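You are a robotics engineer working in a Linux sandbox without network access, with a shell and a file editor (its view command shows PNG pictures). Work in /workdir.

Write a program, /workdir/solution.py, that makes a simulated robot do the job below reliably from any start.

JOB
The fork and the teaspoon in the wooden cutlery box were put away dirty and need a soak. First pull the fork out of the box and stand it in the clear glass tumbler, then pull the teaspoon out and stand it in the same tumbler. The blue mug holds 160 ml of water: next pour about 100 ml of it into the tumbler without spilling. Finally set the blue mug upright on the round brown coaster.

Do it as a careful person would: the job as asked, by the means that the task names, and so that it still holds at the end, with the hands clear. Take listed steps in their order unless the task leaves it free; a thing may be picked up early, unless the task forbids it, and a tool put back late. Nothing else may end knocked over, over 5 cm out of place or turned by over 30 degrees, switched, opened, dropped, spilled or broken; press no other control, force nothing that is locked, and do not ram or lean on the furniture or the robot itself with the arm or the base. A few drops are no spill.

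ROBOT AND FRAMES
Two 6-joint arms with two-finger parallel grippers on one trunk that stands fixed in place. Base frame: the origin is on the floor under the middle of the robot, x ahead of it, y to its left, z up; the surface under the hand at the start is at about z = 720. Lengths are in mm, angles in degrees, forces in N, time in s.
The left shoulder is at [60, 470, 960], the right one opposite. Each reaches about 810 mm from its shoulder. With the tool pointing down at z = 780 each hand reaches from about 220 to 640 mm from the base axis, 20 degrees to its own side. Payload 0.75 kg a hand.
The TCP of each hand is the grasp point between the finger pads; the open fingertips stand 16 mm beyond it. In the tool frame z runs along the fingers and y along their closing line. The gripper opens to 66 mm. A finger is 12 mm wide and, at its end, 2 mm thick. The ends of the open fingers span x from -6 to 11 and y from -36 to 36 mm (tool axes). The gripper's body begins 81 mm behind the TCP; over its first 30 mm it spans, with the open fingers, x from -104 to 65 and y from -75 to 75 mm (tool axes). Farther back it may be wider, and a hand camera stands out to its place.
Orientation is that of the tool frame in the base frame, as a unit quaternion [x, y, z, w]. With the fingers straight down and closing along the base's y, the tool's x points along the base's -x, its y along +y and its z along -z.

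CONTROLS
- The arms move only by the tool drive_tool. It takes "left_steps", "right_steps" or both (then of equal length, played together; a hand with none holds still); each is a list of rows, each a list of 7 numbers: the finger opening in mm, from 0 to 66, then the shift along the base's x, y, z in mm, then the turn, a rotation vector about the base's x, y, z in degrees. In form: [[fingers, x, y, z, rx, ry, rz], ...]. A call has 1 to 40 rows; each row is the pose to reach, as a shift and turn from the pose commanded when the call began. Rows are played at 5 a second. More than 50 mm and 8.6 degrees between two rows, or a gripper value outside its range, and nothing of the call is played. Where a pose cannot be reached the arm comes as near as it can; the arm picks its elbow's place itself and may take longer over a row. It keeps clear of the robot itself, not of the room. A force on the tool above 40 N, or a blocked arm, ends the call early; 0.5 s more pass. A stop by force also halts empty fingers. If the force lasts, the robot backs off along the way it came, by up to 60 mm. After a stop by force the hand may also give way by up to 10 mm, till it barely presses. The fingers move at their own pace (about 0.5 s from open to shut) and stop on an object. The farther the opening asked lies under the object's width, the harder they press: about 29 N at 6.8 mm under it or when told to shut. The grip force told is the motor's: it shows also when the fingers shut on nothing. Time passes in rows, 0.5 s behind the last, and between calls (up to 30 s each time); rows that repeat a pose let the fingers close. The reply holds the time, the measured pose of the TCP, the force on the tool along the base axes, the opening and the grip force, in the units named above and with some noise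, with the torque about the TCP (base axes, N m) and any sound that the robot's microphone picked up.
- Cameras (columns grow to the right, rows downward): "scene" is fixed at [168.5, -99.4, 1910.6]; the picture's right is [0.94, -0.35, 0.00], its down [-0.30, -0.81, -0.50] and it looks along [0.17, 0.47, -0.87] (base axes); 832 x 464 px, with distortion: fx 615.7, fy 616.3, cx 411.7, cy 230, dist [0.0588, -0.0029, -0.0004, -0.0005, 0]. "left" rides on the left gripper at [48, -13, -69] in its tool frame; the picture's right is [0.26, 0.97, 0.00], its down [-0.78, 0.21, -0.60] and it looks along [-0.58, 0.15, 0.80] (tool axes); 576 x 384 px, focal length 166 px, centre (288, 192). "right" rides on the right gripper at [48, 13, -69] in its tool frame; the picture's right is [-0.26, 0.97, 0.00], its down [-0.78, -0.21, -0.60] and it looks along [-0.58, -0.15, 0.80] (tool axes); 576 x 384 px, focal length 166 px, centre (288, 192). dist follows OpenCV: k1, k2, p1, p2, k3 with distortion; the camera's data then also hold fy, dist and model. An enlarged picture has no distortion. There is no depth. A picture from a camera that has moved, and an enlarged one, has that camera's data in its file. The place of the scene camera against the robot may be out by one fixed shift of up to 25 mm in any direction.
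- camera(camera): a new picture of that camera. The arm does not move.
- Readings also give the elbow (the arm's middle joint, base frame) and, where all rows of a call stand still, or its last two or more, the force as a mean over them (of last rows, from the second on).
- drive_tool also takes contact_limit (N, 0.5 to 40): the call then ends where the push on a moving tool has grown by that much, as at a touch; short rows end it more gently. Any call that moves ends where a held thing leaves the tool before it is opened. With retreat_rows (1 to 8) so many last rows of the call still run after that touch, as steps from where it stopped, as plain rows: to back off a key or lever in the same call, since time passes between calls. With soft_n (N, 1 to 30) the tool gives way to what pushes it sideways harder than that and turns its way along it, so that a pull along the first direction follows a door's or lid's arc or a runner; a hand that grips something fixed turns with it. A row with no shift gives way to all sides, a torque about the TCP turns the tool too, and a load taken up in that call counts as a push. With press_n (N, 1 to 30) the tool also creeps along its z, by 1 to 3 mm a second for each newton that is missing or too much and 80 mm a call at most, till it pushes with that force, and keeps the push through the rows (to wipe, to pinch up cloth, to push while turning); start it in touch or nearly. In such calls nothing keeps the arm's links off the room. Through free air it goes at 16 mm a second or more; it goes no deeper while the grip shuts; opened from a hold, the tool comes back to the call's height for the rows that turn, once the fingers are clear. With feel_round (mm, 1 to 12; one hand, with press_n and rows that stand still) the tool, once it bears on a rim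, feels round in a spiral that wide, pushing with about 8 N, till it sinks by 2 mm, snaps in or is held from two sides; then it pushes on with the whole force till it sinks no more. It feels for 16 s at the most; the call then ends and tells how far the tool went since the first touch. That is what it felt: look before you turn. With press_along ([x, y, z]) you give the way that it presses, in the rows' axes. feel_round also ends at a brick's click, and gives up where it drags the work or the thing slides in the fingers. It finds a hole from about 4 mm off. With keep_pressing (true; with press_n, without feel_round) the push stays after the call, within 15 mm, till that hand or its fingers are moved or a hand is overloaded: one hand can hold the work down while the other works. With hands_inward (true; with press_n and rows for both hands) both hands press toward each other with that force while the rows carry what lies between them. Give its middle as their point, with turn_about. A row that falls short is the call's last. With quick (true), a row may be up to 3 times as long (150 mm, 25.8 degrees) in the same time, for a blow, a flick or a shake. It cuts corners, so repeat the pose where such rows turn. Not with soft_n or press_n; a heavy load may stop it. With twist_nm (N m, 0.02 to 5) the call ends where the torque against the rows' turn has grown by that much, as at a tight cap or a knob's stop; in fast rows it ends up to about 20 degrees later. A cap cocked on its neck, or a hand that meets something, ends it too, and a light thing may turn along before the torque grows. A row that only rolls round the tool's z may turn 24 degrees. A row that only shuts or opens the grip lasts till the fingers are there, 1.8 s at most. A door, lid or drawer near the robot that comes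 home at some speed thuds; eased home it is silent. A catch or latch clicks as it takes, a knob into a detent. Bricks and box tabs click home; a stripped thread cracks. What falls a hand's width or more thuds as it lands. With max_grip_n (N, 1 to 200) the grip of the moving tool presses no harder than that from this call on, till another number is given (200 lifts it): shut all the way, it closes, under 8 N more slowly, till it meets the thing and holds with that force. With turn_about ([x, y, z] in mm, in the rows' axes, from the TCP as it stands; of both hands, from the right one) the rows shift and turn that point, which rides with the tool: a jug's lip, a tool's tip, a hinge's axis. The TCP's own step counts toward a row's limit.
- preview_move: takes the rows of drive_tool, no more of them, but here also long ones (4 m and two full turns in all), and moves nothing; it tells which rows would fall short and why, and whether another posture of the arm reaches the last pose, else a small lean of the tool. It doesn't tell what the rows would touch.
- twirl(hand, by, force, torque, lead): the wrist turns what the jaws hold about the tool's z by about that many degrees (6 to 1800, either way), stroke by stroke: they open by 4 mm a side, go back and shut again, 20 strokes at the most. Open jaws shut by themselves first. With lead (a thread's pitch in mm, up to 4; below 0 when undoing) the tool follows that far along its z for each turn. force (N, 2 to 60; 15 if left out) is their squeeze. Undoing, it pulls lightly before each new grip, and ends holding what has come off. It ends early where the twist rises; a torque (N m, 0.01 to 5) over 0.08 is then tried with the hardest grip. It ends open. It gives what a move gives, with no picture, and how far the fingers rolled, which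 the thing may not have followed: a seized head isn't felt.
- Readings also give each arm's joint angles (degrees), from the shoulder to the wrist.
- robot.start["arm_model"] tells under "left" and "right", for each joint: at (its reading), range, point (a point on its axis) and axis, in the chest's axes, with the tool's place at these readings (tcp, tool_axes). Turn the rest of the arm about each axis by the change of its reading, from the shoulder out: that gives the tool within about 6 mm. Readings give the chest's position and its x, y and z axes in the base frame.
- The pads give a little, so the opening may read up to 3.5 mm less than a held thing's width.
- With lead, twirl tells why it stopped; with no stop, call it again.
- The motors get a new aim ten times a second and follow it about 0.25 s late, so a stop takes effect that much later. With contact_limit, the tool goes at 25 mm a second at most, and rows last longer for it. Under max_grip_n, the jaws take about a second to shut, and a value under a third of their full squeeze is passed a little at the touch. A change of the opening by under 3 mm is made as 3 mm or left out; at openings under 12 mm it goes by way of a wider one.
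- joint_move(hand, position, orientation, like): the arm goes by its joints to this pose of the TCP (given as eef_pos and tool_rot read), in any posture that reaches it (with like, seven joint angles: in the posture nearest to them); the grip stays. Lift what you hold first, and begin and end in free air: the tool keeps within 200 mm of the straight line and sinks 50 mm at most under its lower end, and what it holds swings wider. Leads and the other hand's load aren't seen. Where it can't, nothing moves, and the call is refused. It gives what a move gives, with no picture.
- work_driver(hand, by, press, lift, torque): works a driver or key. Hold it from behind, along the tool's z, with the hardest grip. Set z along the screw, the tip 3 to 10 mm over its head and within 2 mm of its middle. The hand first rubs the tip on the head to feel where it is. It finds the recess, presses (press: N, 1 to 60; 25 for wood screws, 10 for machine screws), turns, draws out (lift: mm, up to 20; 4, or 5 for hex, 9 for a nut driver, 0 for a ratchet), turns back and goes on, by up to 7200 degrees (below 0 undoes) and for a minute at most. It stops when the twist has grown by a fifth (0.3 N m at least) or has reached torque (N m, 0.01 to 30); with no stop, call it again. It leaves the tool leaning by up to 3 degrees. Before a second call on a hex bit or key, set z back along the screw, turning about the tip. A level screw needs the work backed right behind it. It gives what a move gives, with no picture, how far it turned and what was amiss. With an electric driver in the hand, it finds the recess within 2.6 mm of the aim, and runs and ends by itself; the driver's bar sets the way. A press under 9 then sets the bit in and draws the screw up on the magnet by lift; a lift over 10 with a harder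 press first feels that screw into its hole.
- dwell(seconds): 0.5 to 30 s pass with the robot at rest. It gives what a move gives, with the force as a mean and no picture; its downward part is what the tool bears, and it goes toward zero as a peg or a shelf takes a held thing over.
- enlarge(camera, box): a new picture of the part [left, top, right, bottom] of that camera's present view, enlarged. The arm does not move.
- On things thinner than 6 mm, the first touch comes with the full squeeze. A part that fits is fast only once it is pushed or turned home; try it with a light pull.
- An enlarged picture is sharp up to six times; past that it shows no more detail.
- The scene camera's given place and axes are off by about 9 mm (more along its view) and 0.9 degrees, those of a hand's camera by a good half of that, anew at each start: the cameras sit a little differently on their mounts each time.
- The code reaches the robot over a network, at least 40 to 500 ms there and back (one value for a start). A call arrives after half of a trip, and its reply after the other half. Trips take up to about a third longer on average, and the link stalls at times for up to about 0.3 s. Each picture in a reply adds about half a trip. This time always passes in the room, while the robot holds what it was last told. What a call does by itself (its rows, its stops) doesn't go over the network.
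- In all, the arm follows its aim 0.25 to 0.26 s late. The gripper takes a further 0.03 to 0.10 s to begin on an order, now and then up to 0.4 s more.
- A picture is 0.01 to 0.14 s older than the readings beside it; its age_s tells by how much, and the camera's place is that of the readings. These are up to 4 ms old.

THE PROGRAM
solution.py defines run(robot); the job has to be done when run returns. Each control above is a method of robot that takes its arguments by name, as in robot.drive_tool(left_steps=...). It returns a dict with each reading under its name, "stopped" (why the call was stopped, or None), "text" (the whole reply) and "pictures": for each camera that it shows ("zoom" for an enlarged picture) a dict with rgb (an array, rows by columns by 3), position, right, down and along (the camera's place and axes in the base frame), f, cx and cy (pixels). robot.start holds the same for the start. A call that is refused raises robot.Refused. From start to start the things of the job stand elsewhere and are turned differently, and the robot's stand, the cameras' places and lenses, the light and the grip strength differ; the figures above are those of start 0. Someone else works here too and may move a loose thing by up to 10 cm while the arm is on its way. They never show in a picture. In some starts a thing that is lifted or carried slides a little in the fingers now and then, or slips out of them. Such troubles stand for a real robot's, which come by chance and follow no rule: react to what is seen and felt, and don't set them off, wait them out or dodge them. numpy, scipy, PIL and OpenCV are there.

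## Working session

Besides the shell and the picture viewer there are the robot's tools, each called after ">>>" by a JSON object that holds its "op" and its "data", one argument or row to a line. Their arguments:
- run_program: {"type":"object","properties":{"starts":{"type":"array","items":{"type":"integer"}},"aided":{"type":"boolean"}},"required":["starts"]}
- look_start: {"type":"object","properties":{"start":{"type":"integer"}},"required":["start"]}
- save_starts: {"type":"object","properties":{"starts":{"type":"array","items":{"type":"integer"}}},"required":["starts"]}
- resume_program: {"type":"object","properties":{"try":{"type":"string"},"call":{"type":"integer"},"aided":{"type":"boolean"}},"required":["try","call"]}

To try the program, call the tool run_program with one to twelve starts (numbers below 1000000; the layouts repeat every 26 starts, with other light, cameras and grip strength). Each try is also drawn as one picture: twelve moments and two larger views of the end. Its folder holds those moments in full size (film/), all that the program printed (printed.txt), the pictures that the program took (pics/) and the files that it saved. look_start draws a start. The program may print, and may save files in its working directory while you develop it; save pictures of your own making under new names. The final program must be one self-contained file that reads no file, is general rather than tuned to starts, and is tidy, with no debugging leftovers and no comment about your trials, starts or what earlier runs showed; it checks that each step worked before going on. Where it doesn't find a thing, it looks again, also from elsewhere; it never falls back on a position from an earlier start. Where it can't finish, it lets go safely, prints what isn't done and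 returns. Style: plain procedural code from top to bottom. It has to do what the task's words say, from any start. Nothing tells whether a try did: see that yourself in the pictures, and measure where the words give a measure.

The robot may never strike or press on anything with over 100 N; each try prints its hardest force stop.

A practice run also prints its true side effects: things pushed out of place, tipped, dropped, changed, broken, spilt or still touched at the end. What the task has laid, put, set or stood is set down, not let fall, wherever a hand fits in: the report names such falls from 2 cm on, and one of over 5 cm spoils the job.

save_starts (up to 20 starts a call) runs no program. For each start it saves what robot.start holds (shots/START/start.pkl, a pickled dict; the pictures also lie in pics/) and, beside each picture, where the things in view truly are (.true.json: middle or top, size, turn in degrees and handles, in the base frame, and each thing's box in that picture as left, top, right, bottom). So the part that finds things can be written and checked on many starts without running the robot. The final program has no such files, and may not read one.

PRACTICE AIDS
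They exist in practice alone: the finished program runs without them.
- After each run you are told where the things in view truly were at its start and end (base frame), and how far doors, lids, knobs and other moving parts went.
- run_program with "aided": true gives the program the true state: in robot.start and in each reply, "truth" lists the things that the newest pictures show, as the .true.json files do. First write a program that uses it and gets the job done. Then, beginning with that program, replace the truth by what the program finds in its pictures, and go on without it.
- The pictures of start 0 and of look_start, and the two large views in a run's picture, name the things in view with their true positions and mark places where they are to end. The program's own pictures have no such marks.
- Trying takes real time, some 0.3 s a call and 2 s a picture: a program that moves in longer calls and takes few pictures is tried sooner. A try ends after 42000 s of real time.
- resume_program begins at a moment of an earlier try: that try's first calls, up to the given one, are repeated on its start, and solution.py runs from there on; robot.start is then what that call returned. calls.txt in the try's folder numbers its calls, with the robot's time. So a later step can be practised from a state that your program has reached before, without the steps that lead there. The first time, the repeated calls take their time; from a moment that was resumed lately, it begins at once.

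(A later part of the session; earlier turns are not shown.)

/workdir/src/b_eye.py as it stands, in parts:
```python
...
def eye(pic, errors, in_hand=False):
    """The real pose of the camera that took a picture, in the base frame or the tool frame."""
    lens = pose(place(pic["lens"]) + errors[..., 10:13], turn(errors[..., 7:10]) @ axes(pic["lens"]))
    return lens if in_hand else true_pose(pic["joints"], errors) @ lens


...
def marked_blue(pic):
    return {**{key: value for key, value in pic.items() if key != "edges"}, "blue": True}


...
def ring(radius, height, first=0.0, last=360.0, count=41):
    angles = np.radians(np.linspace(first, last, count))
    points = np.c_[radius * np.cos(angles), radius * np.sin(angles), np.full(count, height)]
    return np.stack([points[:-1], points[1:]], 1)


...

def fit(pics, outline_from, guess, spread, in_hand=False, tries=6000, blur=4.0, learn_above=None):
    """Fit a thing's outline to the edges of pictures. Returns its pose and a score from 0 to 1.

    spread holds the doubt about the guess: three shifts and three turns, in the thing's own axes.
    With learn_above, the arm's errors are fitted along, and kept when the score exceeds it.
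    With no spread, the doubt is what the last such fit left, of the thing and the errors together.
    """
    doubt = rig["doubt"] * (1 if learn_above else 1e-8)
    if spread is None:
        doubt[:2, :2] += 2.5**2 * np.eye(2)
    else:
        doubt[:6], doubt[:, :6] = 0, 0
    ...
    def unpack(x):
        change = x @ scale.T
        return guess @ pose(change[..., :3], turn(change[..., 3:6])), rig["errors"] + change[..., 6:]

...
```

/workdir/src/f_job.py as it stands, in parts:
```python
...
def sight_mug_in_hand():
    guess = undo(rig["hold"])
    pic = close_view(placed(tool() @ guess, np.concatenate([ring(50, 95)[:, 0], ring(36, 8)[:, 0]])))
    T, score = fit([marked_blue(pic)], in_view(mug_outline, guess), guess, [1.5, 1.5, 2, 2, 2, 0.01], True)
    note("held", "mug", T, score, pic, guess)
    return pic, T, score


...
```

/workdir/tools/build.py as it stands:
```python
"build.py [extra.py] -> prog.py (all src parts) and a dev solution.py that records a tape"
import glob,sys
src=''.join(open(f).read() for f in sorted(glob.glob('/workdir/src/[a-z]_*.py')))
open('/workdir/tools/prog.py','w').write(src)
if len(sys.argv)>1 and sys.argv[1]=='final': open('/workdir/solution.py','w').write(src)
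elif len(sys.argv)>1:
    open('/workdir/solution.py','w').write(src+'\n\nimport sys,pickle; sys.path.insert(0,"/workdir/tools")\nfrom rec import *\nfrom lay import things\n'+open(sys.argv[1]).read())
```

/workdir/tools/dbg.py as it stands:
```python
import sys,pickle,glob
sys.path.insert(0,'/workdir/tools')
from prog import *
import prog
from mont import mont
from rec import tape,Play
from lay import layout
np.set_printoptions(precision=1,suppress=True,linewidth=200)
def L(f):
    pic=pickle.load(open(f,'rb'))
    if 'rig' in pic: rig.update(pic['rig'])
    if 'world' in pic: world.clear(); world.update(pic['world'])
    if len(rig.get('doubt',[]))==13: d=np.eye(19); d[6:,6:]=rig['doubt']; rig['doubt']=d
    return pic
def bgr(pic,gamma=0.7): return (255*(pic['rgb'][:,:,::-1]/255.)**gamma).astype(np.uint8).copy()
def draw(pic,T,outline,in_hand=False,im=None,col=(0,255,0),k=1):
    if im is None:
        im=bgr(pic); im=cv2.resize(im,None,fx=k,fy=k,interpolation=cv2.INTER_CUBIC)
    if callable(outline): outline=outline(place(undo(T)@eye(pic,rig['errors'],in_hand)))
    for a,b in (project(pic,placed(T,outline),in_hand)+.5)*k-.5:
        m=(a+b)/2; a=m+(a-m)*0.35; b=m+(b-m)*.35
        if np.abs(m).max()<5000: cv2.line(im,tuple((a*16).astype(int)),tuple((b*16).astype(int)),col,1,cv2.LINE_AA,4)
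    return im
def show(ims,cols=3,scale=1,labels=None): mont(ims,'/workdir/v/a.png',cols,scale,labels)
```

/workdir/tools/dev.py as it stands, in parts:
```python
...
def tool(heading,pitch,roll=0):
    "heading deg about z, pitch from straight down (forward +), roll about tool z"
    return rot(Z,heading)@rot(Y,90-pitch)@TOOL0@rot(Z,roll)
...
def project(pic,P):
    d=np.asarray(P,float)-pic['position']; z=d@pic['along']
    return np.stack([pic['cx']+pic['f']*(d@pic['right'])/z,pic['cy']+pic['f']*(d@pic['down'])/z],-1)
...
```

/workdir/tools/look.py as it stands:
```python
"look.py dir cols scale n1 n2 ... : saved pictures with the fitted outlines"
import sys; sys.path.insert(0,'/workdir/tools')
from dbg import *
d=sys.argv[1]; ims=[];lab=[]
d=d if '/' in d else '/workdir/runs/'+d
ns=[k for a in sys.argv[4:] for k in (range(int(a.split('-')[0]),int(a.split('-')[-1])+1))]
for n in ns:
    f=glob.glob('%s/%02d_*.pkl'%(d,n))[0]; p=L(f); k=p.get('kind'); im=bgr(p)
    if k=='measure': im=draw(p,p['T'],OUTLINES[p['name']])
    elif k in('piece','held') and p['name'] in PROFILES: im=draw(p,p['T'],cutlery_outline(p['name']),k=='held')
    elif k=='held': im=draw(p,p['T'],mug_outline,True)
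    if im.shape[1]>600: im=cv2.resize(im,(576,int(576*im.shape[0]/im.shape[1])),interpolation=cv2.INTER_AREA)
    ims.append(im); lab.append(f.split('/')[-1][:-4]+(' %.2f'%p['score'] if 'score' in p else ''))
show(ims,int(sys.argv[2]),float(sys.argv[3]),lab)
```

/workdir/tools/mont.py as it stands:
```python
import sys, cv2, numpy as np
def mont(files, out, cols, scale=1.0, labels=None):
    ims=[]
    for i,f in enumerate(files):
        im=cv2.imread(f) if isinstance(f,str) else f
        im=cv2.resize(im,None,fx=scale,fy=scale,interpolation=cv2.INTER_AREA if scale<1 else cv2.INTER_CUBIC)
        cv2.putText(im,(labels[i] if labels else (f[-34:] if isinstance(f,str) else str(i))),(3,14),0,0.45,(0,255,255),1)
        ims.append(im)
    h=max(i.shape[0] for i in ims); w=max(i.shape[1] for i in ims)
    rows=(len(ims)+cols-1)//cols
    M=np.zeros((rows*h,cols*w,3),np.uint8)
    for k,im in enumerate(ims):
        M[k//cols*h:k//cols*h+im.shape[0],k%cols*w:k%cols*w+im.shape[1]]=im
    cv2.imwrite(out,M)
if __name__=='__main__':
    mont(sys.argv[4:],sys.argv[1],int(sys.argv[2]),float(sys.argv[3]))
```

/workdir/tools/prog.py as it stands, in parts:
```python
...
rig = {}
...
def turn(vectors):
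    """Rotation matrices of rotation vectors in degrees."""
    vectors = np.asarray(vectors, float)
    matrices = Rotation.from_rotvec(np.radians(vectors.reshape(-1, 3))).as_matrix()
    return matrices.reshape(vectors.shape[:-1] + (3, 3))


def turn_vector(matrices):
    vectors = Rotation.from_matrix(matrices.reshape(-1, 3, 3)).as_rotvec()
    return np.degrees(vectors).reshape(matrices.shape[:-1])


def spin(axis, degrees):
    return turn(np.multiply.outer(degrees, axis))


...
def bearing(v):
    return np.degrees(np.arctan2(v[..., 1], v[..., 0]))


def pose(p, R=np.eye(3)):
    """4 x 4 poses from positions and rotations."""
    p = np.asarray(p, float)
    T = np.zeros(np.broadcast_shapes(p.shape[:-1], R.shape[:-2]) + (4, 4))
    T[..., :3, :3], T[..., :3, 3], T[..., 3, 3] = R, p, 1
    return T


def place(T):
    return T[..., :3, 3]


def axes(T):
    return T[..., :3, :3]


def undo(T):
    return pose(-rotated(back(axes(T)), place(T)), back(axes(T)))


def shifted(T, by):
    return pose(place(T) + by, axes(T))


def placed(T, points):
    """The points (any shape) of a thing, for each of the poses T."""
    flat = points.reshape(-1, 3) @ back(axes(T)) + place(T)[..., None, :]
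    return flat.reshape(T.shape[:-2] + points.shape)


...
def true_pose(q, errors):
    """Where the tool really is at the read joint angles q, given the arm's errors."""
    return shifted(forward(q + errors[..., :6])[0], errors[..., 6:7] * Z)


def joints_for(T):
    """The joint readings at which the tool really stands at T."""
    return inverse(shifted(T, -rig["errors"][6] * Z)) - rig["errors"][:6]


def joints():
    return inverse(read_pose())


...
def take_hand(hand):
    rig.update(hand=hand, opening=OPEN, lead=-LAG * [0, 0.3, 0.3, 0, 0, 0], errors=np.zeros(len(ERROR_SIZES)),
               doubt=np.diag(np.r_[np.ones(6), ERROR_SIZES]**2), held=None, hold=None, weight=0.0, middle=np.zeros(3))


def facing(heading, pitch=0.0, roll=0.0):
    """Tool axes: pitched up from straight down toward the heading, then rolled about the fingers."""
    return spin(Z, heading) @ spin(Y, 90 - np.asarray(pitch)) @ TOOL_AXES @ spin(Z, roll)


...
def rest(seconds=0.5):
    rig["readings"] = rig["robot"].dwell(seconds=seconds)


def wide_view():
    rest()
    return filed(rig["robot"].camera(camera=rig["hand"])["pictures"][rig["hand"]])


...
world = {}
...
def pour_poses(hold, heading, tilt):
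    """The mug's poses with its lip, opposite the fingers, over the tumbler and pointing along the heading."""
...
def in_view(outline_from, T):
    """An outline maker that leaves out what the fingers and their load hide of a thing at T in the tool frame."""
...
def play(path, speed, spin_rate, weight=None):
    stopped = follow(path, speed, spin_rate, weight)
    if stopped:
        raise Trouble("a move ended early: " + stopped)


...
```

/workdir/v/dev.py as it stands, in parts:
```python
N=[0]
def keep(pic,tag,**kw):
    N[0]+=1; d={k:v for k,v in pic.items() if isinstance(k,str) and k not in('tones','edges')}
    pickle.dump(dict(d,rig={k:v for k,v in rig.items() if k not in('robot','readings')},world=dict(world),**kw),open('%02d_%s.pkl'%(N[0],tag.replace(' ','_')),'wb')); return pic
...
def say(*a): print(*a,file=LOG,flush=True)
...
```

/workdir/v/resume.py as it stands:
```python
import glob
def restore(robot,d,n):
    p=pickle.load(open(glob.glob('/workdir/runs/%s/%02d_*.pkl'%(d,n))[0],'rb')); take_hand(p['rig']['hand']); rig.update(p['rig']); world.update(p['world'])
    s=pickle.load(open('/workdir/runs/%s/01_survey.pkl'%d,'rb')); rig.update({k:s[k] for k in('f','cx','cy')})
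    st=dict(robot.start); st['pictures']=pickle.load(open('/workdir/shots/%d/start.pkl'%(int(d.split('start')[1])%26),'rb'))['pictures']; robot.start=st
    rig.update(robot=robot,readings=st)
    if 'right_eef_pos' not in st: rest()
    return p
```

```bash
cd /workdir && tail -n +15 runs/024_start3/log.txt | cut -c1-190
```

```text
 16 c52 t86 piece fork 0.64 [612.2 -79.8 859.5] moved [1.5 0.5 0.6] [-0.3 -2.7 -3.5] 
 17 c52 t86 grasp fork [ 47.5  54.4  65.4 -86.   41.4 -86.4] [  53.4   45.2   74.4 -103.8   53.9  -73. ]
 17 c56 t95 piece fork 0.65 [610.7 -83.3 858.9] moved [-0. -3. -0.] [1.3 0.8 1.8] 
 18 c57 t98 snap at fork [606.6 -84.3 856.2] w 42.1
 20 c64 t105 held fork 0.22 [ 0.4 -0.6  2.3] moved [-2.2 -0.1 -3.1] [ 4.7  4.5 -1.8] 
 21 c67 t113 measure tumbler 0.66 [ 260.6 -122.3  722.9] moved [-1.7  1.4  2.5] [ 0.5  0.1 -0. ] 
 22 c67 t113 stand fork 135.68919653978702 [ 79.9  10.1 140.9 -94.2  51.7  27. ]
 22 c70 t118 held fork 0.33 [ 0.5 -0.7  2.8] moved [-1.6 -0.1 -3.2] [ 6.8  4.6 -1.3] 
 23 c71 t122 snap down [ 278.6 -184.8  887.3] w 2.7
 25 c76 t127 snap away [ 226.6 -194.4  916.7] w 35.9
 27 c82 t132 measure tumbler 0.60 [ 257.7 -117.2  723.5] moved [-3.1  6.   0.7] [ 0.7  0.2 -0. ] 
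 28 c84 t133 pic stood fork
 29 c87 t140 measure box 0.66 [ 633.2 -158.2  719.1] moved [-1.1  1.9 -0.9] [-0.   0.3 -0.9] [-0.2 -0.2  1.6  3.6  0.6 -0.6]
 30 c89 t141 piece teaspoon 0.76 [ 659.2 -111.7  830.3] moved [ 0.5 -0.   0.2] [-0.1 -0.2  0.4] 
 31 c89 t141 grasp teaspoon [  39.7   57.4   60.8  -77.1   29.8 -122.2] [  45.1   46.4   72.9 -103.7   40.3  -99.3]
 31 c93 t150 piece teaspoon 0.68 [ 659.3 -113.5  830.8] moved [ 0.7 -1.9  0.7] [-0.7 -1.4 -1. ] 
 32 c97 t157 snap at teaspoon [ 653.7 -116.2  826.9] w 41.9
 34 c104 t164 held teaspoon 0.28 [ 3.2 -0.5  4. ] moved [ 0.6 -0.2 -1.2] [11.  -4.1  1.8] 
 35 c107 t173 measure tumbler 0.57 [ 258.1 -117.6  722.6] moved [ 0.1  0.7 -0.9] [ 0.6 -0.   0. ] 
 36 c107 t173 stand teaspoon 56.37240436620881 [ 75.4  37.9  88.2 -25.   92.    5.6]
 36 c110 t178 held teaspoon 0.28 [ 6.  -0.2  6.4] moved [3.9 0.4 0.2] [12.1 -6.2  2.7] 
 37 c111 t182 snap down [ 226.1 -150.4  848. ] w 0.0
 39 c116 t187 snap away [ 211.2 -108.8  888.6] w 35.9
 41 c122 t193 measure tumbler 0.61 [ 259.1 -116.9  721.9] moved [ 1.   1.6 -0.7] [ 0.4 -0.2  0. ] 
 42 c124 t194 pic stood teaspoon
 43 c127 t199 measure mug 0.84 [338.6 112.2 723.3] moved [-0.1  2.9  0.1] [1.2 0.4 0. ] 
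 44 c131 t207 measure mug 0.82 [336.7 112.6 722.3] moved [-0.9  0.1 -1. ] [ 0.6  0.3 -0. ] 
 45 c131 t207 grasp mug [ 62.4  47.5  75.2  35.8  24.5 123. ] -0.7880107536067221
 45 c135 t215 snap at mug [299.2 110.6 804.6] w 44.0
 47 c139 t219 grip 10.3 33.2
 47 c141 t220 held mug 0.79 [-44.1  35.6  61.2] moved [0.9 1.4 3.7] [1.5 6.1 0. ] 
     c142 follow  err [-0.2 -0.   0.1  0.6  1.  -0.9] lever [  0. 655. 393. -13. 109.  23.] F [-2. -1.  3.] q [ 62.  48.  75.  36.  23. 125.] w 9.7 32.8
     c143 follow  err [-0.1 -0.9 -0.  -0.   0.7  0.3] lever [  0. 651. 397. -16. 112.  22.] F [  0.  -2. -16.] q [ 62.  45.  75.  32.  27. 128.] w 7.8 33.0
 48 c145 t226 held mug 0.53 [-45.2  34.5  64.1] moved [-0.   0.3  0.7] [-2.   4.3 -0. ] 
     c148 follow  err [-0.6  2.3 -3.2  0.5  1.9 -1.3] lever [  0. 363. 206.  76. -81.  17.] F [  1. -19.  -6.] q [ 97.  20.  89. -29.  89. -52.] w 7.8 33.9
 49 c150 t249 measure tumbler 0.59 [ 257.2 -117.1  722.3] moved [-1.6  0.5  0.4] [ 0.5  0.  -0. ] 
 50 c150 t249 pour 240.0 21.17495738295112 [[  74.1   32.1   77.3  -36.    75.2  -75.2]
 [  83.1   27.7  130.3 -120.7   69.7   57.3]]
     c151 follow  err [-0.1  0.   0.4  0.3  0.2 -0.1] lever [  0. 460. 250. 108. -50.  19.] F [0. 2. 2.] q [ 74.  32.  77. -36.  75. -75.] w 7.8 33.0
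 50 c154 t259 held mug 0.51 [-43.8  34.5  64. ] moved [-1.1 -0.1  0.8] [-0.1  1.  -0. ] 
     c155 follow  err [-0.2 -0.7  0.3  1.2 -0.  -0.4] lever [  0. 470. 304. 102. -82.   4.] F [  4.  19. -13.] q [ 78.  22. 112. -80.  44.  -9.] w 7.6 33.3
     c156 follow  err [-0.2  0.5 -0.   1.  -0.9 -0.7] lever [   0.  462.  297.   94. -154.   -3.] F [3. 3. 2.] q [  81.   21.  122. -105.   50.   26.] w 7.6 33.1
 51 c156 t270 snap pour [287.1 -57.2 906.4] w 7.6
 53 c160 t274 tilt 58.77532944096471 60.32649855879017
     c161 follow  err [ 0.2 -0.3 -0.  -0.6 -0.5 -0.1] lever [  0. 453. 242. 104. -55.  19.] F [ -7. -22.  -5.] q [ 74.  32.  77. -35.  76. -75.] w 7.6 33.3
 53 c164 t284 held mug 0.51 [-44.   34.2  64.8] moved [-1.4 -0.3  0.1] [-0.1  0.7 -0. ] 
     c165 follow  err [ 0.1 -0.7  0.5  0.2  0.   0.6] lever [  0. 469. 303. 102. -79.   4.] F [  4.  17. -10.] q [ 78.  22. 112. -79.  44. -10.] w 7.6 33.1
     c166 follow  err [-0.2  0.6 -0.7  2.1 -1.1 -1.9] lever [   0.  457.  287.   85. -178.   -6.] F [1. 6. 3.] q [  81.   22.  126. -113.   56.   38.] w 7.6 33.4
 54 c166 t296 snap pour [282.6 -63.6 907.1] w 7.6
 56 c170 t301 tilt 65.1477446624751 67.28331471172899
     c171 follow  err [ 0.1 -0.7  0.  -0.1 -1.3 -0.3] lever [  0. 450. 237. 106. -59.  19.] F [ -6. -22.  -5.] q [ 74.  33.  77. -36.  76. -75.] w 7.6 33.1
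 56 c174 t311 held mug 0.53 [-43.9  34.6  64. ] moved [-1.1  0.1  0.8] [0.2 1.  0. ] 
     c175 follow  err [ 0.1 -0.9  0.4  0.4  0.1  0.3] lever [  0. 469. 302. 101. -80.   4.] F [  2.  14. -12.] q [ 78.  22. 112. -80.  43. -10.] w 7.3 32.8
     c176 follow  err [-0.3  0.7 -0.3  0.9 -1.2 -0.6] lever [   0.  453.  277.   81. -192.   -8.] F [2. 5. 3.] q [  82.   24.  128. -116.   61.   45.] w 7.3 32.4
 57 c176 t324 snap pour [279.5 -67.9 909. ] w 7.3
 59 c180 t328 tilt 70.29945663950622 72.03118225255994
     c181 follow  err [ 0.3 -1.   0.7 -0.8 -1.4  0.1] lever [  0. 453. 239. 104. -57.  19.] F [ -6. -22.  -6.] q [ 74.  33.  77. -35.  77. -75.] w 7.3 33.2
 59 c184 t339 held mug 0.50 [-44.1  34.6  63. ] moved [-0.3  0.   1.5] [-0.1  0.8  0. ] 
     c185 follow  err [ 0.2 -0.4  0.4 -0.1 -0.3  0.3] lever [  0. 419. 245. 107. -53.  19.] F [-0.  5.  3.] q [ 82.  23.  82. -35.  80. -75.] w 7.3 32.6
 60 c187 t344 measure coaster 0.64 [401.  -90.6 720.9] moved [-1.6  0.5 -0.6] [ 0.3 -0.4  0. ] 
     c188 follow  err [-0.3 -0.2  0.4  0.7 -0.4 -0.2] lever [  0. 514. 281. 111. -27.  20.] F [1. 5. 2.] q [ 62.  38.  77. -41.  57. -90.] w 7.3 33.3
     c189 follow  err [ 0.2 -0.5  0.4 -0.2 -0.2  0.6] lever [  0. 513. 264. 101. -36.  19.] F [-0.  0.  2.] q [ 61.  43.  79. -42.  52. -86.] w 7.3 32.8
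     c190 follow  err [ 0.  -0.5  0.3 -0.1 -0.   0.1] lever [  0. 512. 263. 101. -36.  19.] F [10. 15. -9.] q [ 61.  43.  79. -42.  52. -85.] w 7.3 32.8
     c191 follow  err [-0.1 -0.4 -0.1  0.4  0.  -0.4] lever [  0. 511. 262. 101. -37.  19.] F [ 12.  22. -10.] q [ 61.  43.  80. -43.  52. -85.] w 7.3 33.3
     c192 follow  err [ 0.1  0.1 -0.3 -0.4  0.3 -0. ] lever [  0. 512. 264. 100. -34.  19.] F [  1.   3. -12.] q [ 61.  43.  80. -42.  52. -85.] w 7.3 32.7
     c193 follow  err [-0.   1.1  0.1 -0.1  0.1  0.3] lever [  0. 517. 269. 100. -32.  19.] F [ -7. -12.   3.] q [ 61.  43.  79. -43.  51. -84.] w 7.3 33.5
 61 c193 t360 snap set [411.4 -51.3 813.6] w 7.3
 63 c202 t373 measure mug 0.85 [419.5 -83.9 730.2] moved [-15.5  -3.7  -5. ] [-0.3 -0.4 -0. ] 
 64 c205 t376 measure tumbler 0.36 [ 261.3 -118.6  722.4] moved [ 4.1 -0.7  0.2] [ 0.3 -0.4 -0. ] 
 65 c210 t383 measure tumbler 0.33 [ 261.6 -117.   722. ] moved [ 4.4  0.9 -0.3] [ 0.6 -0.6  0. ] 
 66 c215 t388 measure tumbler 0.16 [ 283.1 -204.5  722.9] moved [25.9 -8.5  0.7] [ 0.2  0.1 -0. ] 
 67 c220 t393 measure tumbler 0.16 [ 315.1 -185.5  719.9] moved [-20.1 -19.6  -2.4] [ 0.1 -0.1 -0. ] 
 68 c225 t399 measure tumbler 0.15 [ 416.1 -158.9  723.1] moved [26.9 19.   0.8] [ 0.2 -0.1 -0. ] 
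 69 c230 t403 measure tumbler 0.15 [ 301.4 -122.8  722.4] moved [-9.8 19.1  0.1] [ 0.1  0.2 -0. ] 
 70 c235 t409 measure tumbler 0.06 [316.5  -6.1 722.3] moved [-12.7   3.8   0.1] [-0.1 -0.4  0. ] 
 71 c240 t413 measure tumbler 0.14 [436.1  -8.9 722.9] moved [10.9 -4.9  0.7] [-0.1  0.1 -0. ] 
cpu 22
```

```bash
cd /workdir && python3 tools/look.py 024_start3 3 0.9 47 50 51 52 53 54 55 56 57 58 59 64
```

```text
(no output)
```

View /workdir/v/a.png

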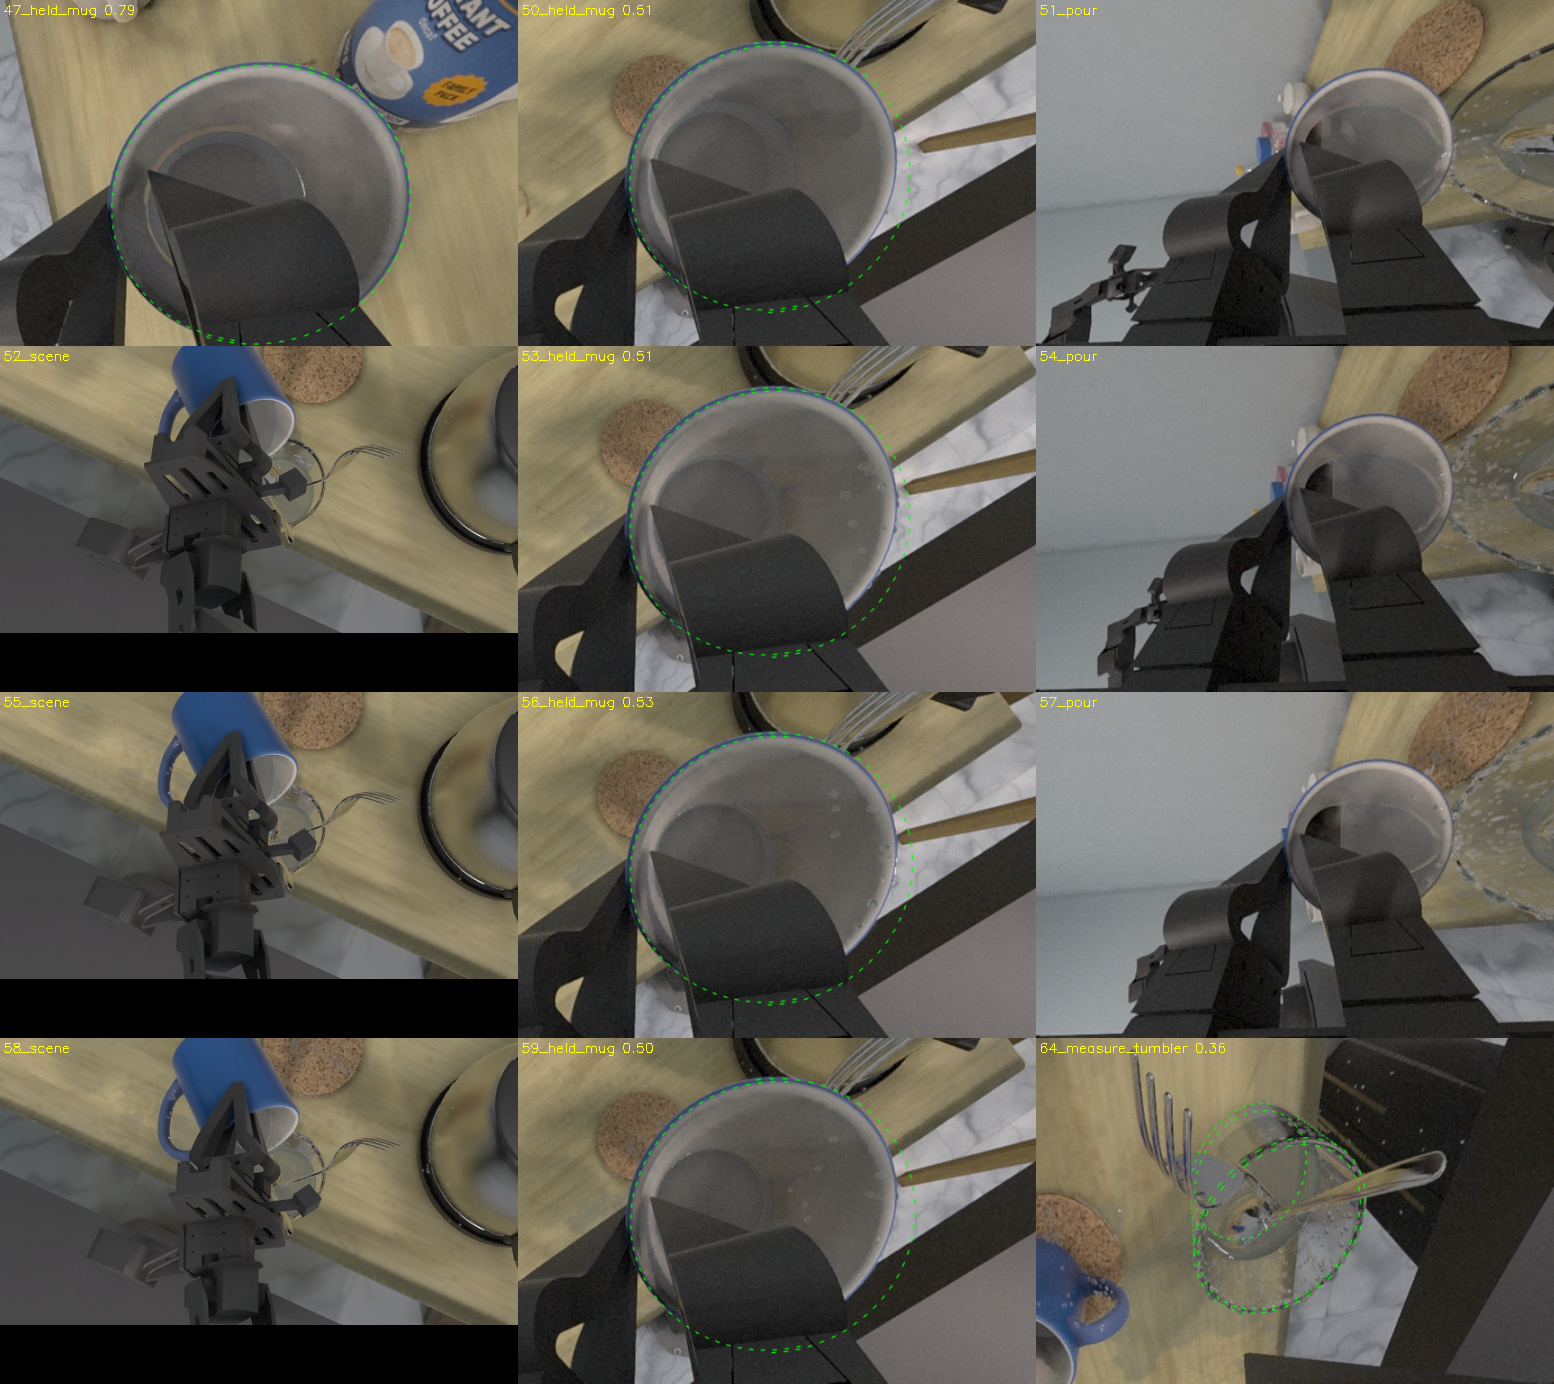

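```bash
cd /workdir && grep -v follow runs/024_start0/log.txt | tail -n +16 | cut -c1-150; ls runs/024_start0 | tail -32 | tr '\n' ' '
```

```text
 23 c77 t116 piece fork 0.66 [618.3 557.6 861.6] moved [-1.   0.2  2.9] [ 0.4 -2.5 -2.4] 
 24 c77 t116 grasp fork [ 14.4  34.5  82.9 -26.2  41.   21.9] [ 18.8  13.6 102.5 -46.9  30.5  45.7]
 24 c81 t123 piece fork 0.58 [616.6 558.9 859.5] moved [-2.6  1.6  0.8] [-1.  -2.   0.6] 
 25 c85 t130 snap at fork [619.9 560.  864.6] w 42.1
 27 c92 t137 held fork 0.65 [4.6 0.4 4.3] moved [ 0.   0.1 -1.5] [ 8.6 -0.6  1.4] 
 28 c95 t146 measure tumbler 0.59 [310.9 393.7 723.9] moved [ 1.5 -0.6  0.6] [-0.6  0.3  0. ] 
 29 c95 t146 stand fork 138.0322178303963 [ -7.9  16.  108.8 -24.2  73.6 120.7]
 29 c98 t150 held fork 0.68 [4.6 0.1 1.5] moved [-1.2  0.4  1. ] [ 7.2  0.7 -1.8] 
 30 c100 t156 snap down [379.3 352.9 885.8] w 4.4
 32 c105 t162 snap away [399.2 371.2 935.3] w 36.4
 34 c111 t168 measure tumbler 0.54 [311.4 393.5 722.3] moved [ 0.  -1.2 -1.6] [-0.8 -0.4  0. ] 
 35 c113 t169 pic stood fork
 36 c117 t181 measure box 0.68 [643.2 490.1 719.5] moved [-6.4 10.3 -0.2] [-0.2  0.7 -2.9] [-0.1 -0.1  1.9 -0.2 -0.4  1.7]
 37 c119 t183 piece teaspoon 0.85 [667.  538.1 830.3] moved [ 0.6 -0.5 -0.2] [-0.1  0.1 -0.3] 
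 38 c119 t183 grasp teaspoon [  17.7   49.    67.2  -48.8   53.7 -146.6] [  22.    30.1   87.7  -67.5   48.5 -122. ]
 38 c123 t193 piece teaspoon 0.67 [667.3 535.1 834. ] moved [ 0.8 -3.4  3.5] [1.1 3.  0.3] 
 39 c125 t198 snap at teaspoon [662.7 534.2 834.1] w 42.4
 41 c132 t205 held teaspoon 0.36 [ 1.9  3.6 -2.8] moved [-4.4 -0.7  5.6] [-2.1  0.2  1.6] 
 42 c135 t213 measure tumbler 0.58 [308.9 396.8 723.4] moved [-1.7  2.1  1.1] [0.4 0.3 0. ] 
 43 c135 t213 stand teaspoon 77.74372385427654 [ 21.2   9.  136.9 -39.4  65.4  25.2]
 43 c138 t219 held teaspoon 0.34 [ 1.8 -1.7  3.6] moved [-1.7  0.6 -2.2] [ 0.7 11.7 -5.3] 
 44 c139 t223 snap down [289.5 439.9 849.4] w 1.8
 46 c144 t229 snap away [297.9 478.6 894.4] w 35.9
 48 c150 t234 measure tumbler 0.57 [312.7 395.  723.9] moved [ 3.4 -1.2  0.5] [ 0.  -1.3 -0. ] 
 49 c152 t236 pic stood teaspoon
 50 c155 t241 measure mug 0.75 [264.6 611.  723.6] moved [0.4 0.2 0.3] [-0.6 -0.7 -0. ] 
 51 c159 t248 measure mug 0.83 [262.6 611.3 722.9] moved [ 0.3  0.8 -0.7] [-0.1 -0.3 -0. ] 
 52 c159 t248 grasp mug [ 36.7  13.7 130.1   6.8  48.3  23.7] -0.9743700647852351
 52 c162 t254 snap at mug [261.7 647.7 803.9] w 43.7
 54 c166 t258 grip 4.4 29.3
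 54 c168 t259 held mug 0.87 [-15.2 -37.2  79.1] moved [ 1.9 -1.9  0.6] [-0.8  0.   0. ] 
 55 c172 t265 held mug 0.84 [-15.4 -37.3  79.2] moved [ 1.9 -2.1  0.5] [-0.8  0.  -0. ] 
 56 c176 t281 measure tumbler 0.53 [306.3 393.8 724.2] moved [-4.5 -1.2  0.3] [-0.5  0.6 -0. ] 
 57 c176 t281 pour 40.0 34.76677871082299 [[ -30.6  -28.5  145.5   -8.8   51.4 -155.7]
 [  10.4   28.1  123.4  -45.6  102.6 -106.3]]
 57 c180 t292 held mug 0.43 [-15.3 -36.2  81.5] moved [ 0.5  1.2 -2.3] [ 2.7 -0.3  0. ] 
 58 c182 t302 snap pour [255.  355.6 904.3] w 3.6
 60 c186 t307 tilt 58.77532944096471 60.27230450204603
 60 c190 t317 held mug 0.44 [-15.2 -36.   81.3] moved [ 0.6  1.3 -2. ] [ 2.7 -0.2  0. ] 
 61 c192 t329 snap pour [259.2 361.7 904.6] w 3.6
 63 c196 t334 tilt 65.1477446624751 66.67963209009588
 63 c200 t344 held mug 0.41 [-15.3 -35.9  80.4] moved [ 0.9  1.2 -1.1] [ 2.8 -0.2 -0. ] 
 64 c202 t357 snap pour [263.1 366.1 905.6] w 3.6
 66 c206 t362 tilt 70.29945663950622 72.27912863402324
 66 c210 t372 held mug 0.42 [-15.6 -36.2  81.7] moved [ 0.7  1.  -2.6] [ 2.7 -0.2 -0. ] 
 67 c215 t394 measure coaster 0.68 [446.7 512.2 722. ] moved [-2.1 -3.1 -0.1] [-0.1 -0.4  0. ] 
 68 c221 t411 snap set [483.2 539.  820.3] w 5.5
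 70 c230 t424 measure mug 0.78 [441.4 516.6 730.6] moved [-14.3  -3.8  -7.4] [-0.4 -0.3  0. ] 
 71 c233 t428 measure tumbler 0.44 [310.5 393.5 723.7] moved [ 3.2 -1.  -0.6] [ 0.1 -0.8  0. ] 
cpu 25
48_measure_tumbler.pkl 49_stood_teaspoon.pkl 50_measure_mug.pkl 51_measure_mug.pkl 52_at_mug.pkl 53_scene.pkl 54_held_mug.pkl 55_held_mug.pkl 56_measure_tumbler.pkl 57_held_mug.pkl 58_pour.pkl 59_scene.pkl 60_held_mug.pkl 61_pour.pkl 62_scene.pkl 63_held_mug.pkl 64_pour.pkl 65_scene.pkl 66_held_mug.pkl 67_measure_coaster.pkl 68_set.pkl 69_scene.pkl 70_measure_mug.pkl 71_measure_tumbler.pkl calls.txt film film.png log.txt pics printed.txt solution.py tape.pkl 
```

```bash
cd /workdir && python3 tools/look.py 024_start0 3 0.9 55 57 58 59 61 62 64 65 71
```

```text
(no output)
```

View /workdir/v/a.png

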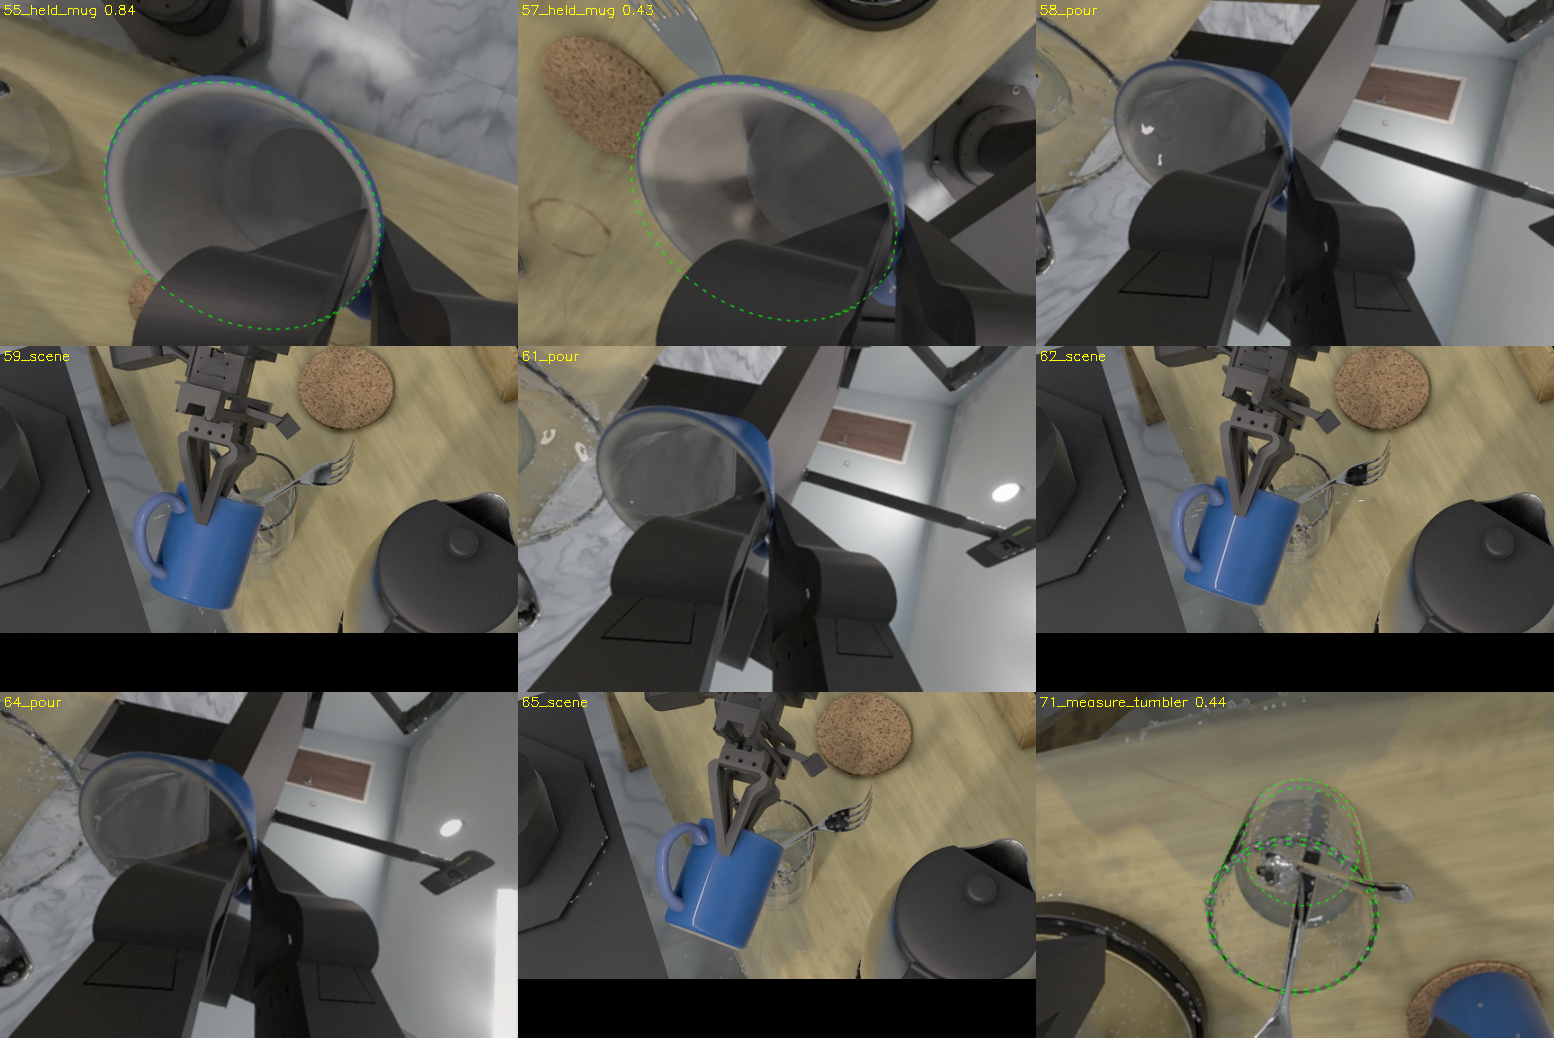

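```bash
cd /workdir && python3 - <<'EOF'
p='src/b_eye.py'; s=open(p).read()
s=s.replace('def fit(pics, outline_from, guess, spread, in_hand=False, tries=6000, blur=4.0, learn_above=None):','def fit(pics, outline_from, guess, spread, in_hand=False, tries=6000, blur=4.0, learn_above=None, pivot=np.eye(4)):')
s=s.replace("three shifts and three turns, in the thing's own axes.","three shifts and three turns, at a pivot in the thing's own frame.")
s=s.replace('return guess @ pose(change[..., :3], turn(change[..., 3:6])), rig["errors"] + change[..., 6:]','moved = pivot @ pose(change[..., :3], turn(change[..., 3:6])) @ undo(pivot)\n        return guess @ moved, rig["errors"] + change[..., 6:]')
open(p,'w').write(s)
EOF
python3 tools/build.py; cat > v/t15.py <<'EOF'
import sys; sys.path.insert(0,'tools')
from dbg import *
ims=[];lab=[]
for d,ns in (('024_start0',(55,57,58,60,61,64,66)),('024_start3',(47,48,50,51,54,57,59))):
  for n in ns:
    p=L(glob.glob('runs/%s/%02d_*.pkl'%(d,n))[0]); hold=rig['hold']; guess=undo(hold)
    at=place(hold@pose([4,0,6])); pinch=pose(at,spin(Z,bearing(at)))
    T,sc=fit([marked_blue(p)],in_view(mug_outline,guess),guess,[1,2.5,3,4,8,3],True,pivot=pinch)
    dl=undo(pinch)@hold@T@pinch; M=true_pose(p['joints'],rig['errors'])@T
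    rim=placed(M,ring(37,95,count=181)[:,0]); lip=rim[rim[:,2].argmin()]-place(world['tumbler']); h=bearing(M[:3,2])
    print(d,n,'%.2f'%sc,place(dl),turn_vector(axes(dl)),'tilt %.1f hd %.0f'%(np.degrees(np.arccos(M[2,2])),h),'lip',spin(Z,-h)@lip)
    im=draw(p,T,mug_outline,True); im=draw(p,world['tumbler'],ring(39.6,91),im=im,col=(0,0,255)); ims.append(im); lab.append(str(n))
show([ims[i] for i in (1,2,5,9,10,12)],3,0.9)
EOF
python3 v/t15.py
```

```text
024_start0 55 0.86 [ 0.7 -1.3  0.6] [-1.4  0.1  1.3] tilt 1.2 hd 153 lip [ 177.8 -172.9  130.3]
024_start0 57 0.83 [-0.1  0.1 -0.6] [ 8.2 -3.5  0. ] tilt 9.2 hd 106 lip [ 16.7  45.1 203. ]
024_start0 58 0.67 [-0.2 -0.6  0.6] [ 4.7 -3.7  0.6] tilt 63.9 hd 45 lip [-19.6   5.8 120.5]
024_start0 60 0.85 [ 0.1 -0.  -0.5] [ 8.  -3.4  0.2] tilt 9.4 hd 128 lip [ 34.   44.3 205.3]
024_start0 61 0.64 [-0.3 -0.6  0.7] [ 5.  -4.   0.6] tilt 70.6 hd 45 lip [-19.5   6.6 115.9]
024_start0 64 0.64 [-0.1 -0.6  0.5] [ 4.9 -3.6  0.5] tilt 75.8 hd 45 lip [-20.    6.5 113.9]
024_start0 66 0.87 [ 0.1 -0.  -0.8] [ 8.2 -3.5  0.2] tilt 9.8 hd 131 lip [ 36.6  44.5 202.4]
024_start3 47 0.89 [-0.5  6.   0.1] [-7.3  4.1 -4.6] tilt 8.4 hd -128 lip [-182.   -76.    92.2]
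024_start3 48 0.32 [-2.4  3.4  1.7] [-9.3 -6.2 -2.3] tilt 9.9 hd -65 lip [-134.4  162.4  111.9]
024_start3 50 0.84 [ 1.  -0.8  0.6] [-8.9 -2.8  0.8] tilt 9.6 hd 167 lip [ 23.1 -52.  208.3]
024_start3 51 0.85 [ 1.  -1.1 -1.2] [-8.8 -1.2  0.9] tilt 61.3 hd -130 lip [-18.1  -8.8 128.5]
024_start3 54 0.82 [ 1.  -1.1 -0.6] [-9.3 -1.4  1. ] tilt 68.2 hd -129 lip [-17.   -7.5 123.9]
024_start3 57 0.80 [ 0.9 -1.4 -0.5] [-9.9 -1.7  1.3] tilt 73.3 hd -130 lip [-17.1  -8.  122.2]
024_start3 59 0.82 [ 1.  -1.  -0.1] [-10.2  -2.9   0.9] tilt 10.3 hd 151 lip [ 36.3 -47.8 200.4]
```

View /workdir/v/a.png

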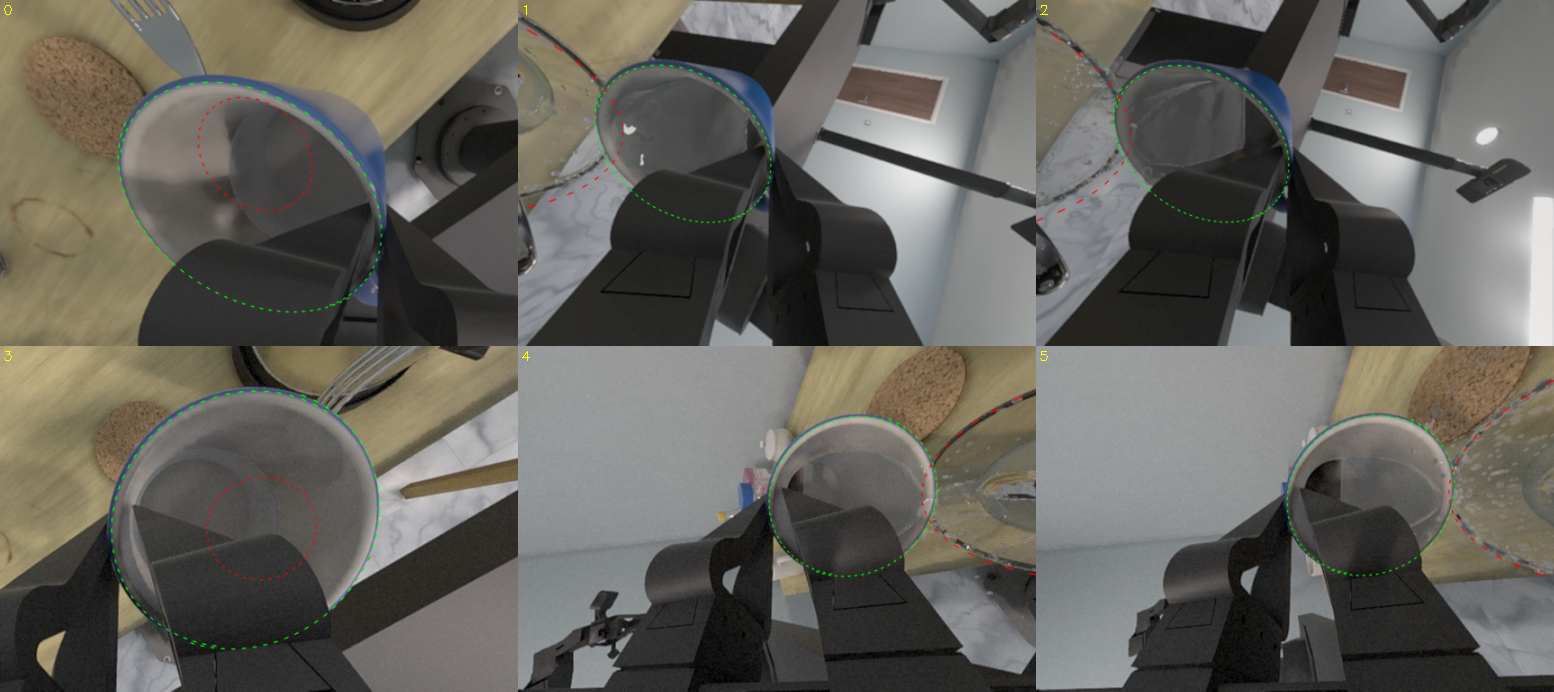

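```bash
cd /workdir && python3 - <<'EOF'
p='src/f_job.py'; s=open(p).read()
s=s.replace('''    T, score = fit([marked_blue(pic)], in_view(mug_outline, guess), guess, [1.5, 1.5, 2, 2, 2, 0.01], True)
''','''    pinch = place(rig["hold"] @ pose([4, 0, 6]))
    T, score = fit([marked_blue(pic)], in_view(mug_outline, guess), guess, [1, 3, 3, 8, 5, 3], True,
                   tries=9000, pivot=pose(pinch, spin(Z, bearing(pinch))))
''')
open(p,'w').write(s)
EOF
cat > v/exp7.py <<'EOF'
def side_cam(p,at):
    saved=dict(rig); take_hand('left'); d=at-p
    T=pose(p,facing(bearing(d),75,0)); play(np.linspace(joints(),joints_for(shifted(T,120*Z)),8),170,30); play(joints_for(T)[None],100,30)
    pic=wide_view(); u,v=project(pic,at); r=rig['readings']; rig.update(saved); rig['readings']=r
    keep(pic,'sidewide'); return [int(u-54),int(v-36),int(u+54),int(v+36)]
def _run(robot):
    restore(robot,'024_start3',50)
    box=side_cam(np.array([190,40,905.]),place(world['tumbler'])+[12,-5,95])
    pic,T,sc=sight_mug_in_hand(); rig['hold']=undo(T)
    heading=240
    def tip(first,last,rate):
        P=shifted(pour_poses(rig["hold"], heading, np.linspace(first, last, 12)[1:]),spin(Z,heading)@[18,0,0])
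        play(joints_for(P @ rig["hold"]), 100, rate)
    def shot(tag): keep(rig['robot'].enlarge(camera='left',box=box)['pictures']['zoom'],tag); say(N[0],tag,rig['readings']['time_s'],np.degrees(np.arccos((tool() @ undo(rig["hold"]))[2, 2])))
    tip(0,44,14); shot('44'); t=44
    for n in (49,52,55,58,68):
        tip(t,n,10); t=n; shot('%d'%n); shot('%db'%n); rest(1); shot('%dc'%n)
    rest(2); shot('end'); tip(t,0,14); shot('up'); sight_mug_in_hand()
EOF
cat v/dev.py v/resume.py v/exp7.py > v/tmp.py; python3 tools/build.py v/tmp.py
```

```text
(no output)
```

>>> {"op": "resume_program", "data": {
  "try": "024_start3",
  "call": 154
}}

```text
start 3: the program crashed; ended at 266 s after 1 calls; force stops 0; side effects: mug is still touched; picture: runs/025_start3/film.png
truly, at the start (base frame, mm): fork middle [623.0, -145.0, 804.0], turned 89.0 degrees; tumbler middle [276.0, -129.0, 766.0], turned 14.0 degrees; teaspoon middle [670.0, -159.0, 784.0], turned -92.0 degrees; mug middle [352.0, 88.0, 767.0], turned -93.0 degrees; coaster middle [416.0, -98.0, 723.0], turned -16.0 degrees; kettle lid middle [390.0, -317.0, 935.0], turned to -0.0 degrees (shut 0.0, open 82.0); lid middle [481.0, 153.0, 873.0], turned -81.0 degrees; kettle middle [366.0, -329.0, 835.0], turned -151.0 degrees; coffee jar middle [481.0, 153.0, 801.0], turned -81.0 degrees; lid middle [513.0, 293.0, 930.0], turned -91.0 degrees; kettle switch middle [300.0, -366.0, 757.0], turned to -0.0 degrees (shut 0.0, open 14.0); kettle base middle [392.0, -314.0, 730.0], turned -91.0 degrees; mug middle [333.0, 268.0, 767.0], turned -91.0 degrees; water bottle middle [513.0, 293.0, 826.0], turned -91.0 degrees; sugar bowl lid middle [626.0, 111.0, 796.0], turned -71.0 degrees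; sugar bowl middle [626.0, 111.0, 752.0], turned -71.0 degrees
truly, at the end (base frame, mm): fork middle [285.0, -153.0, 810.0], turned -47.0 degrees; tumbler middle [274.0, -123.0, 766.0], turned 12.0 degrees; teaspoon middle [259.0, -128.0, 789.0], turned 32.0 degrees; mug middle [288.0, -71.0, 885.0], turned 159.0 degrees; coaster middle [416.0, -98.0, 723.0], turned -16.0 degrees; lid middle [481.0, 153.0, 873.0], turned -81.0 degrees; kettle lid middle [390.0, -317.0, 935.0], turned to -0.0 degrees (shut 0.0, open 82.0); coffee jar middle [481.0, 153.0, 801.0], turned -81.0 degrees; kettle middle [366.0, -329.0, 835.0], turned -151.0 degrees; kettle base middle [392.0, -314.0, 730.0], turned -91.0 degrees; lid middle [513.0, 293.0, 930.0], turned -91.0 degrees; mug middle [333.0, 268.0, 767.0], turned -91.0 degrees; kettle switch middle [300.0, -366.0, 757.0], turned to -0.0 degrees (shut 0.0, open 14.0); sugar bowl lid middle [626.0, 111.0, 796.0], turned -71.0 degrees; cutlery box middle [640.0, -164.0, 767.0], turned -95.0 degrees; sugar bowl middle [626.0, 111.0, 752.0], turned -71.0 degrees
truly, parts that move: kettle lid turns from 0 (shut) to 82 (open) degrees: -0 at the start, -0 to -0 on the way, -0 at the end; kettle switch turns from 0 (shut) to 14 (open) degrees: -0 at the start, -0 to -0 on the way, -0 at the end
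   [1 t=266] ['left hand out of reach, approached as far as the arm can: row 29 (row 29: the arm would meet the other arm; short by 37.0 mm and 6.0 degrees)']
Traceback (most recent call last):
  File "solution.py", line 1215, in run
    try: _run(Rec(robot))
         ~~~~^^^^^^^^^^^^
  File "solution.py", line 1232, in _run
    box=side_cam(np.array([190,40,905.]),place(world['tumbler'])+[12,-5,95])
  File "solution.py", line 1227, in side_cam
    T=pose(p,facing(bearing(d),75,0)); play(np.linspace(joints(),joints_for(shifted(T,120*Z)),8),170,30); play(joints_for(T)[None],100,30)
                                       ~~~~^^^^^^^^^^^^^^^^^^^^^^^^^^^^^^^^^^^^^^^^^^^^^^^^^^^^^^^^^^^^^
  File "solution.py", line 866, in play
    raise Trouble("a move ended early: " + stopped)
<run_path>.Trouble: a move ended early: out of reach
```

```bash
cd /workdir && sed -i 's/np.array(\[190,40,905.\])/np.array([70,60,930.])/; s/int(u-54),int(v-36),int(u+54),int(v+36)/int(u-48),int(v-32),int(u+48),int(v+32)/; s/shifted(T,120\*Z)/shifted(T,30*Z)/; s/; play(np.lin/; follow(np.lin/; s/; play(joints_for(T)/; follow(joints_for(T)/' v/exp7.py && cat v/dev.py v/resume.py v/exp7.py > v/tmp.py; python3 tools/build.py v/tmp.py
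```

```text
(no output)
```

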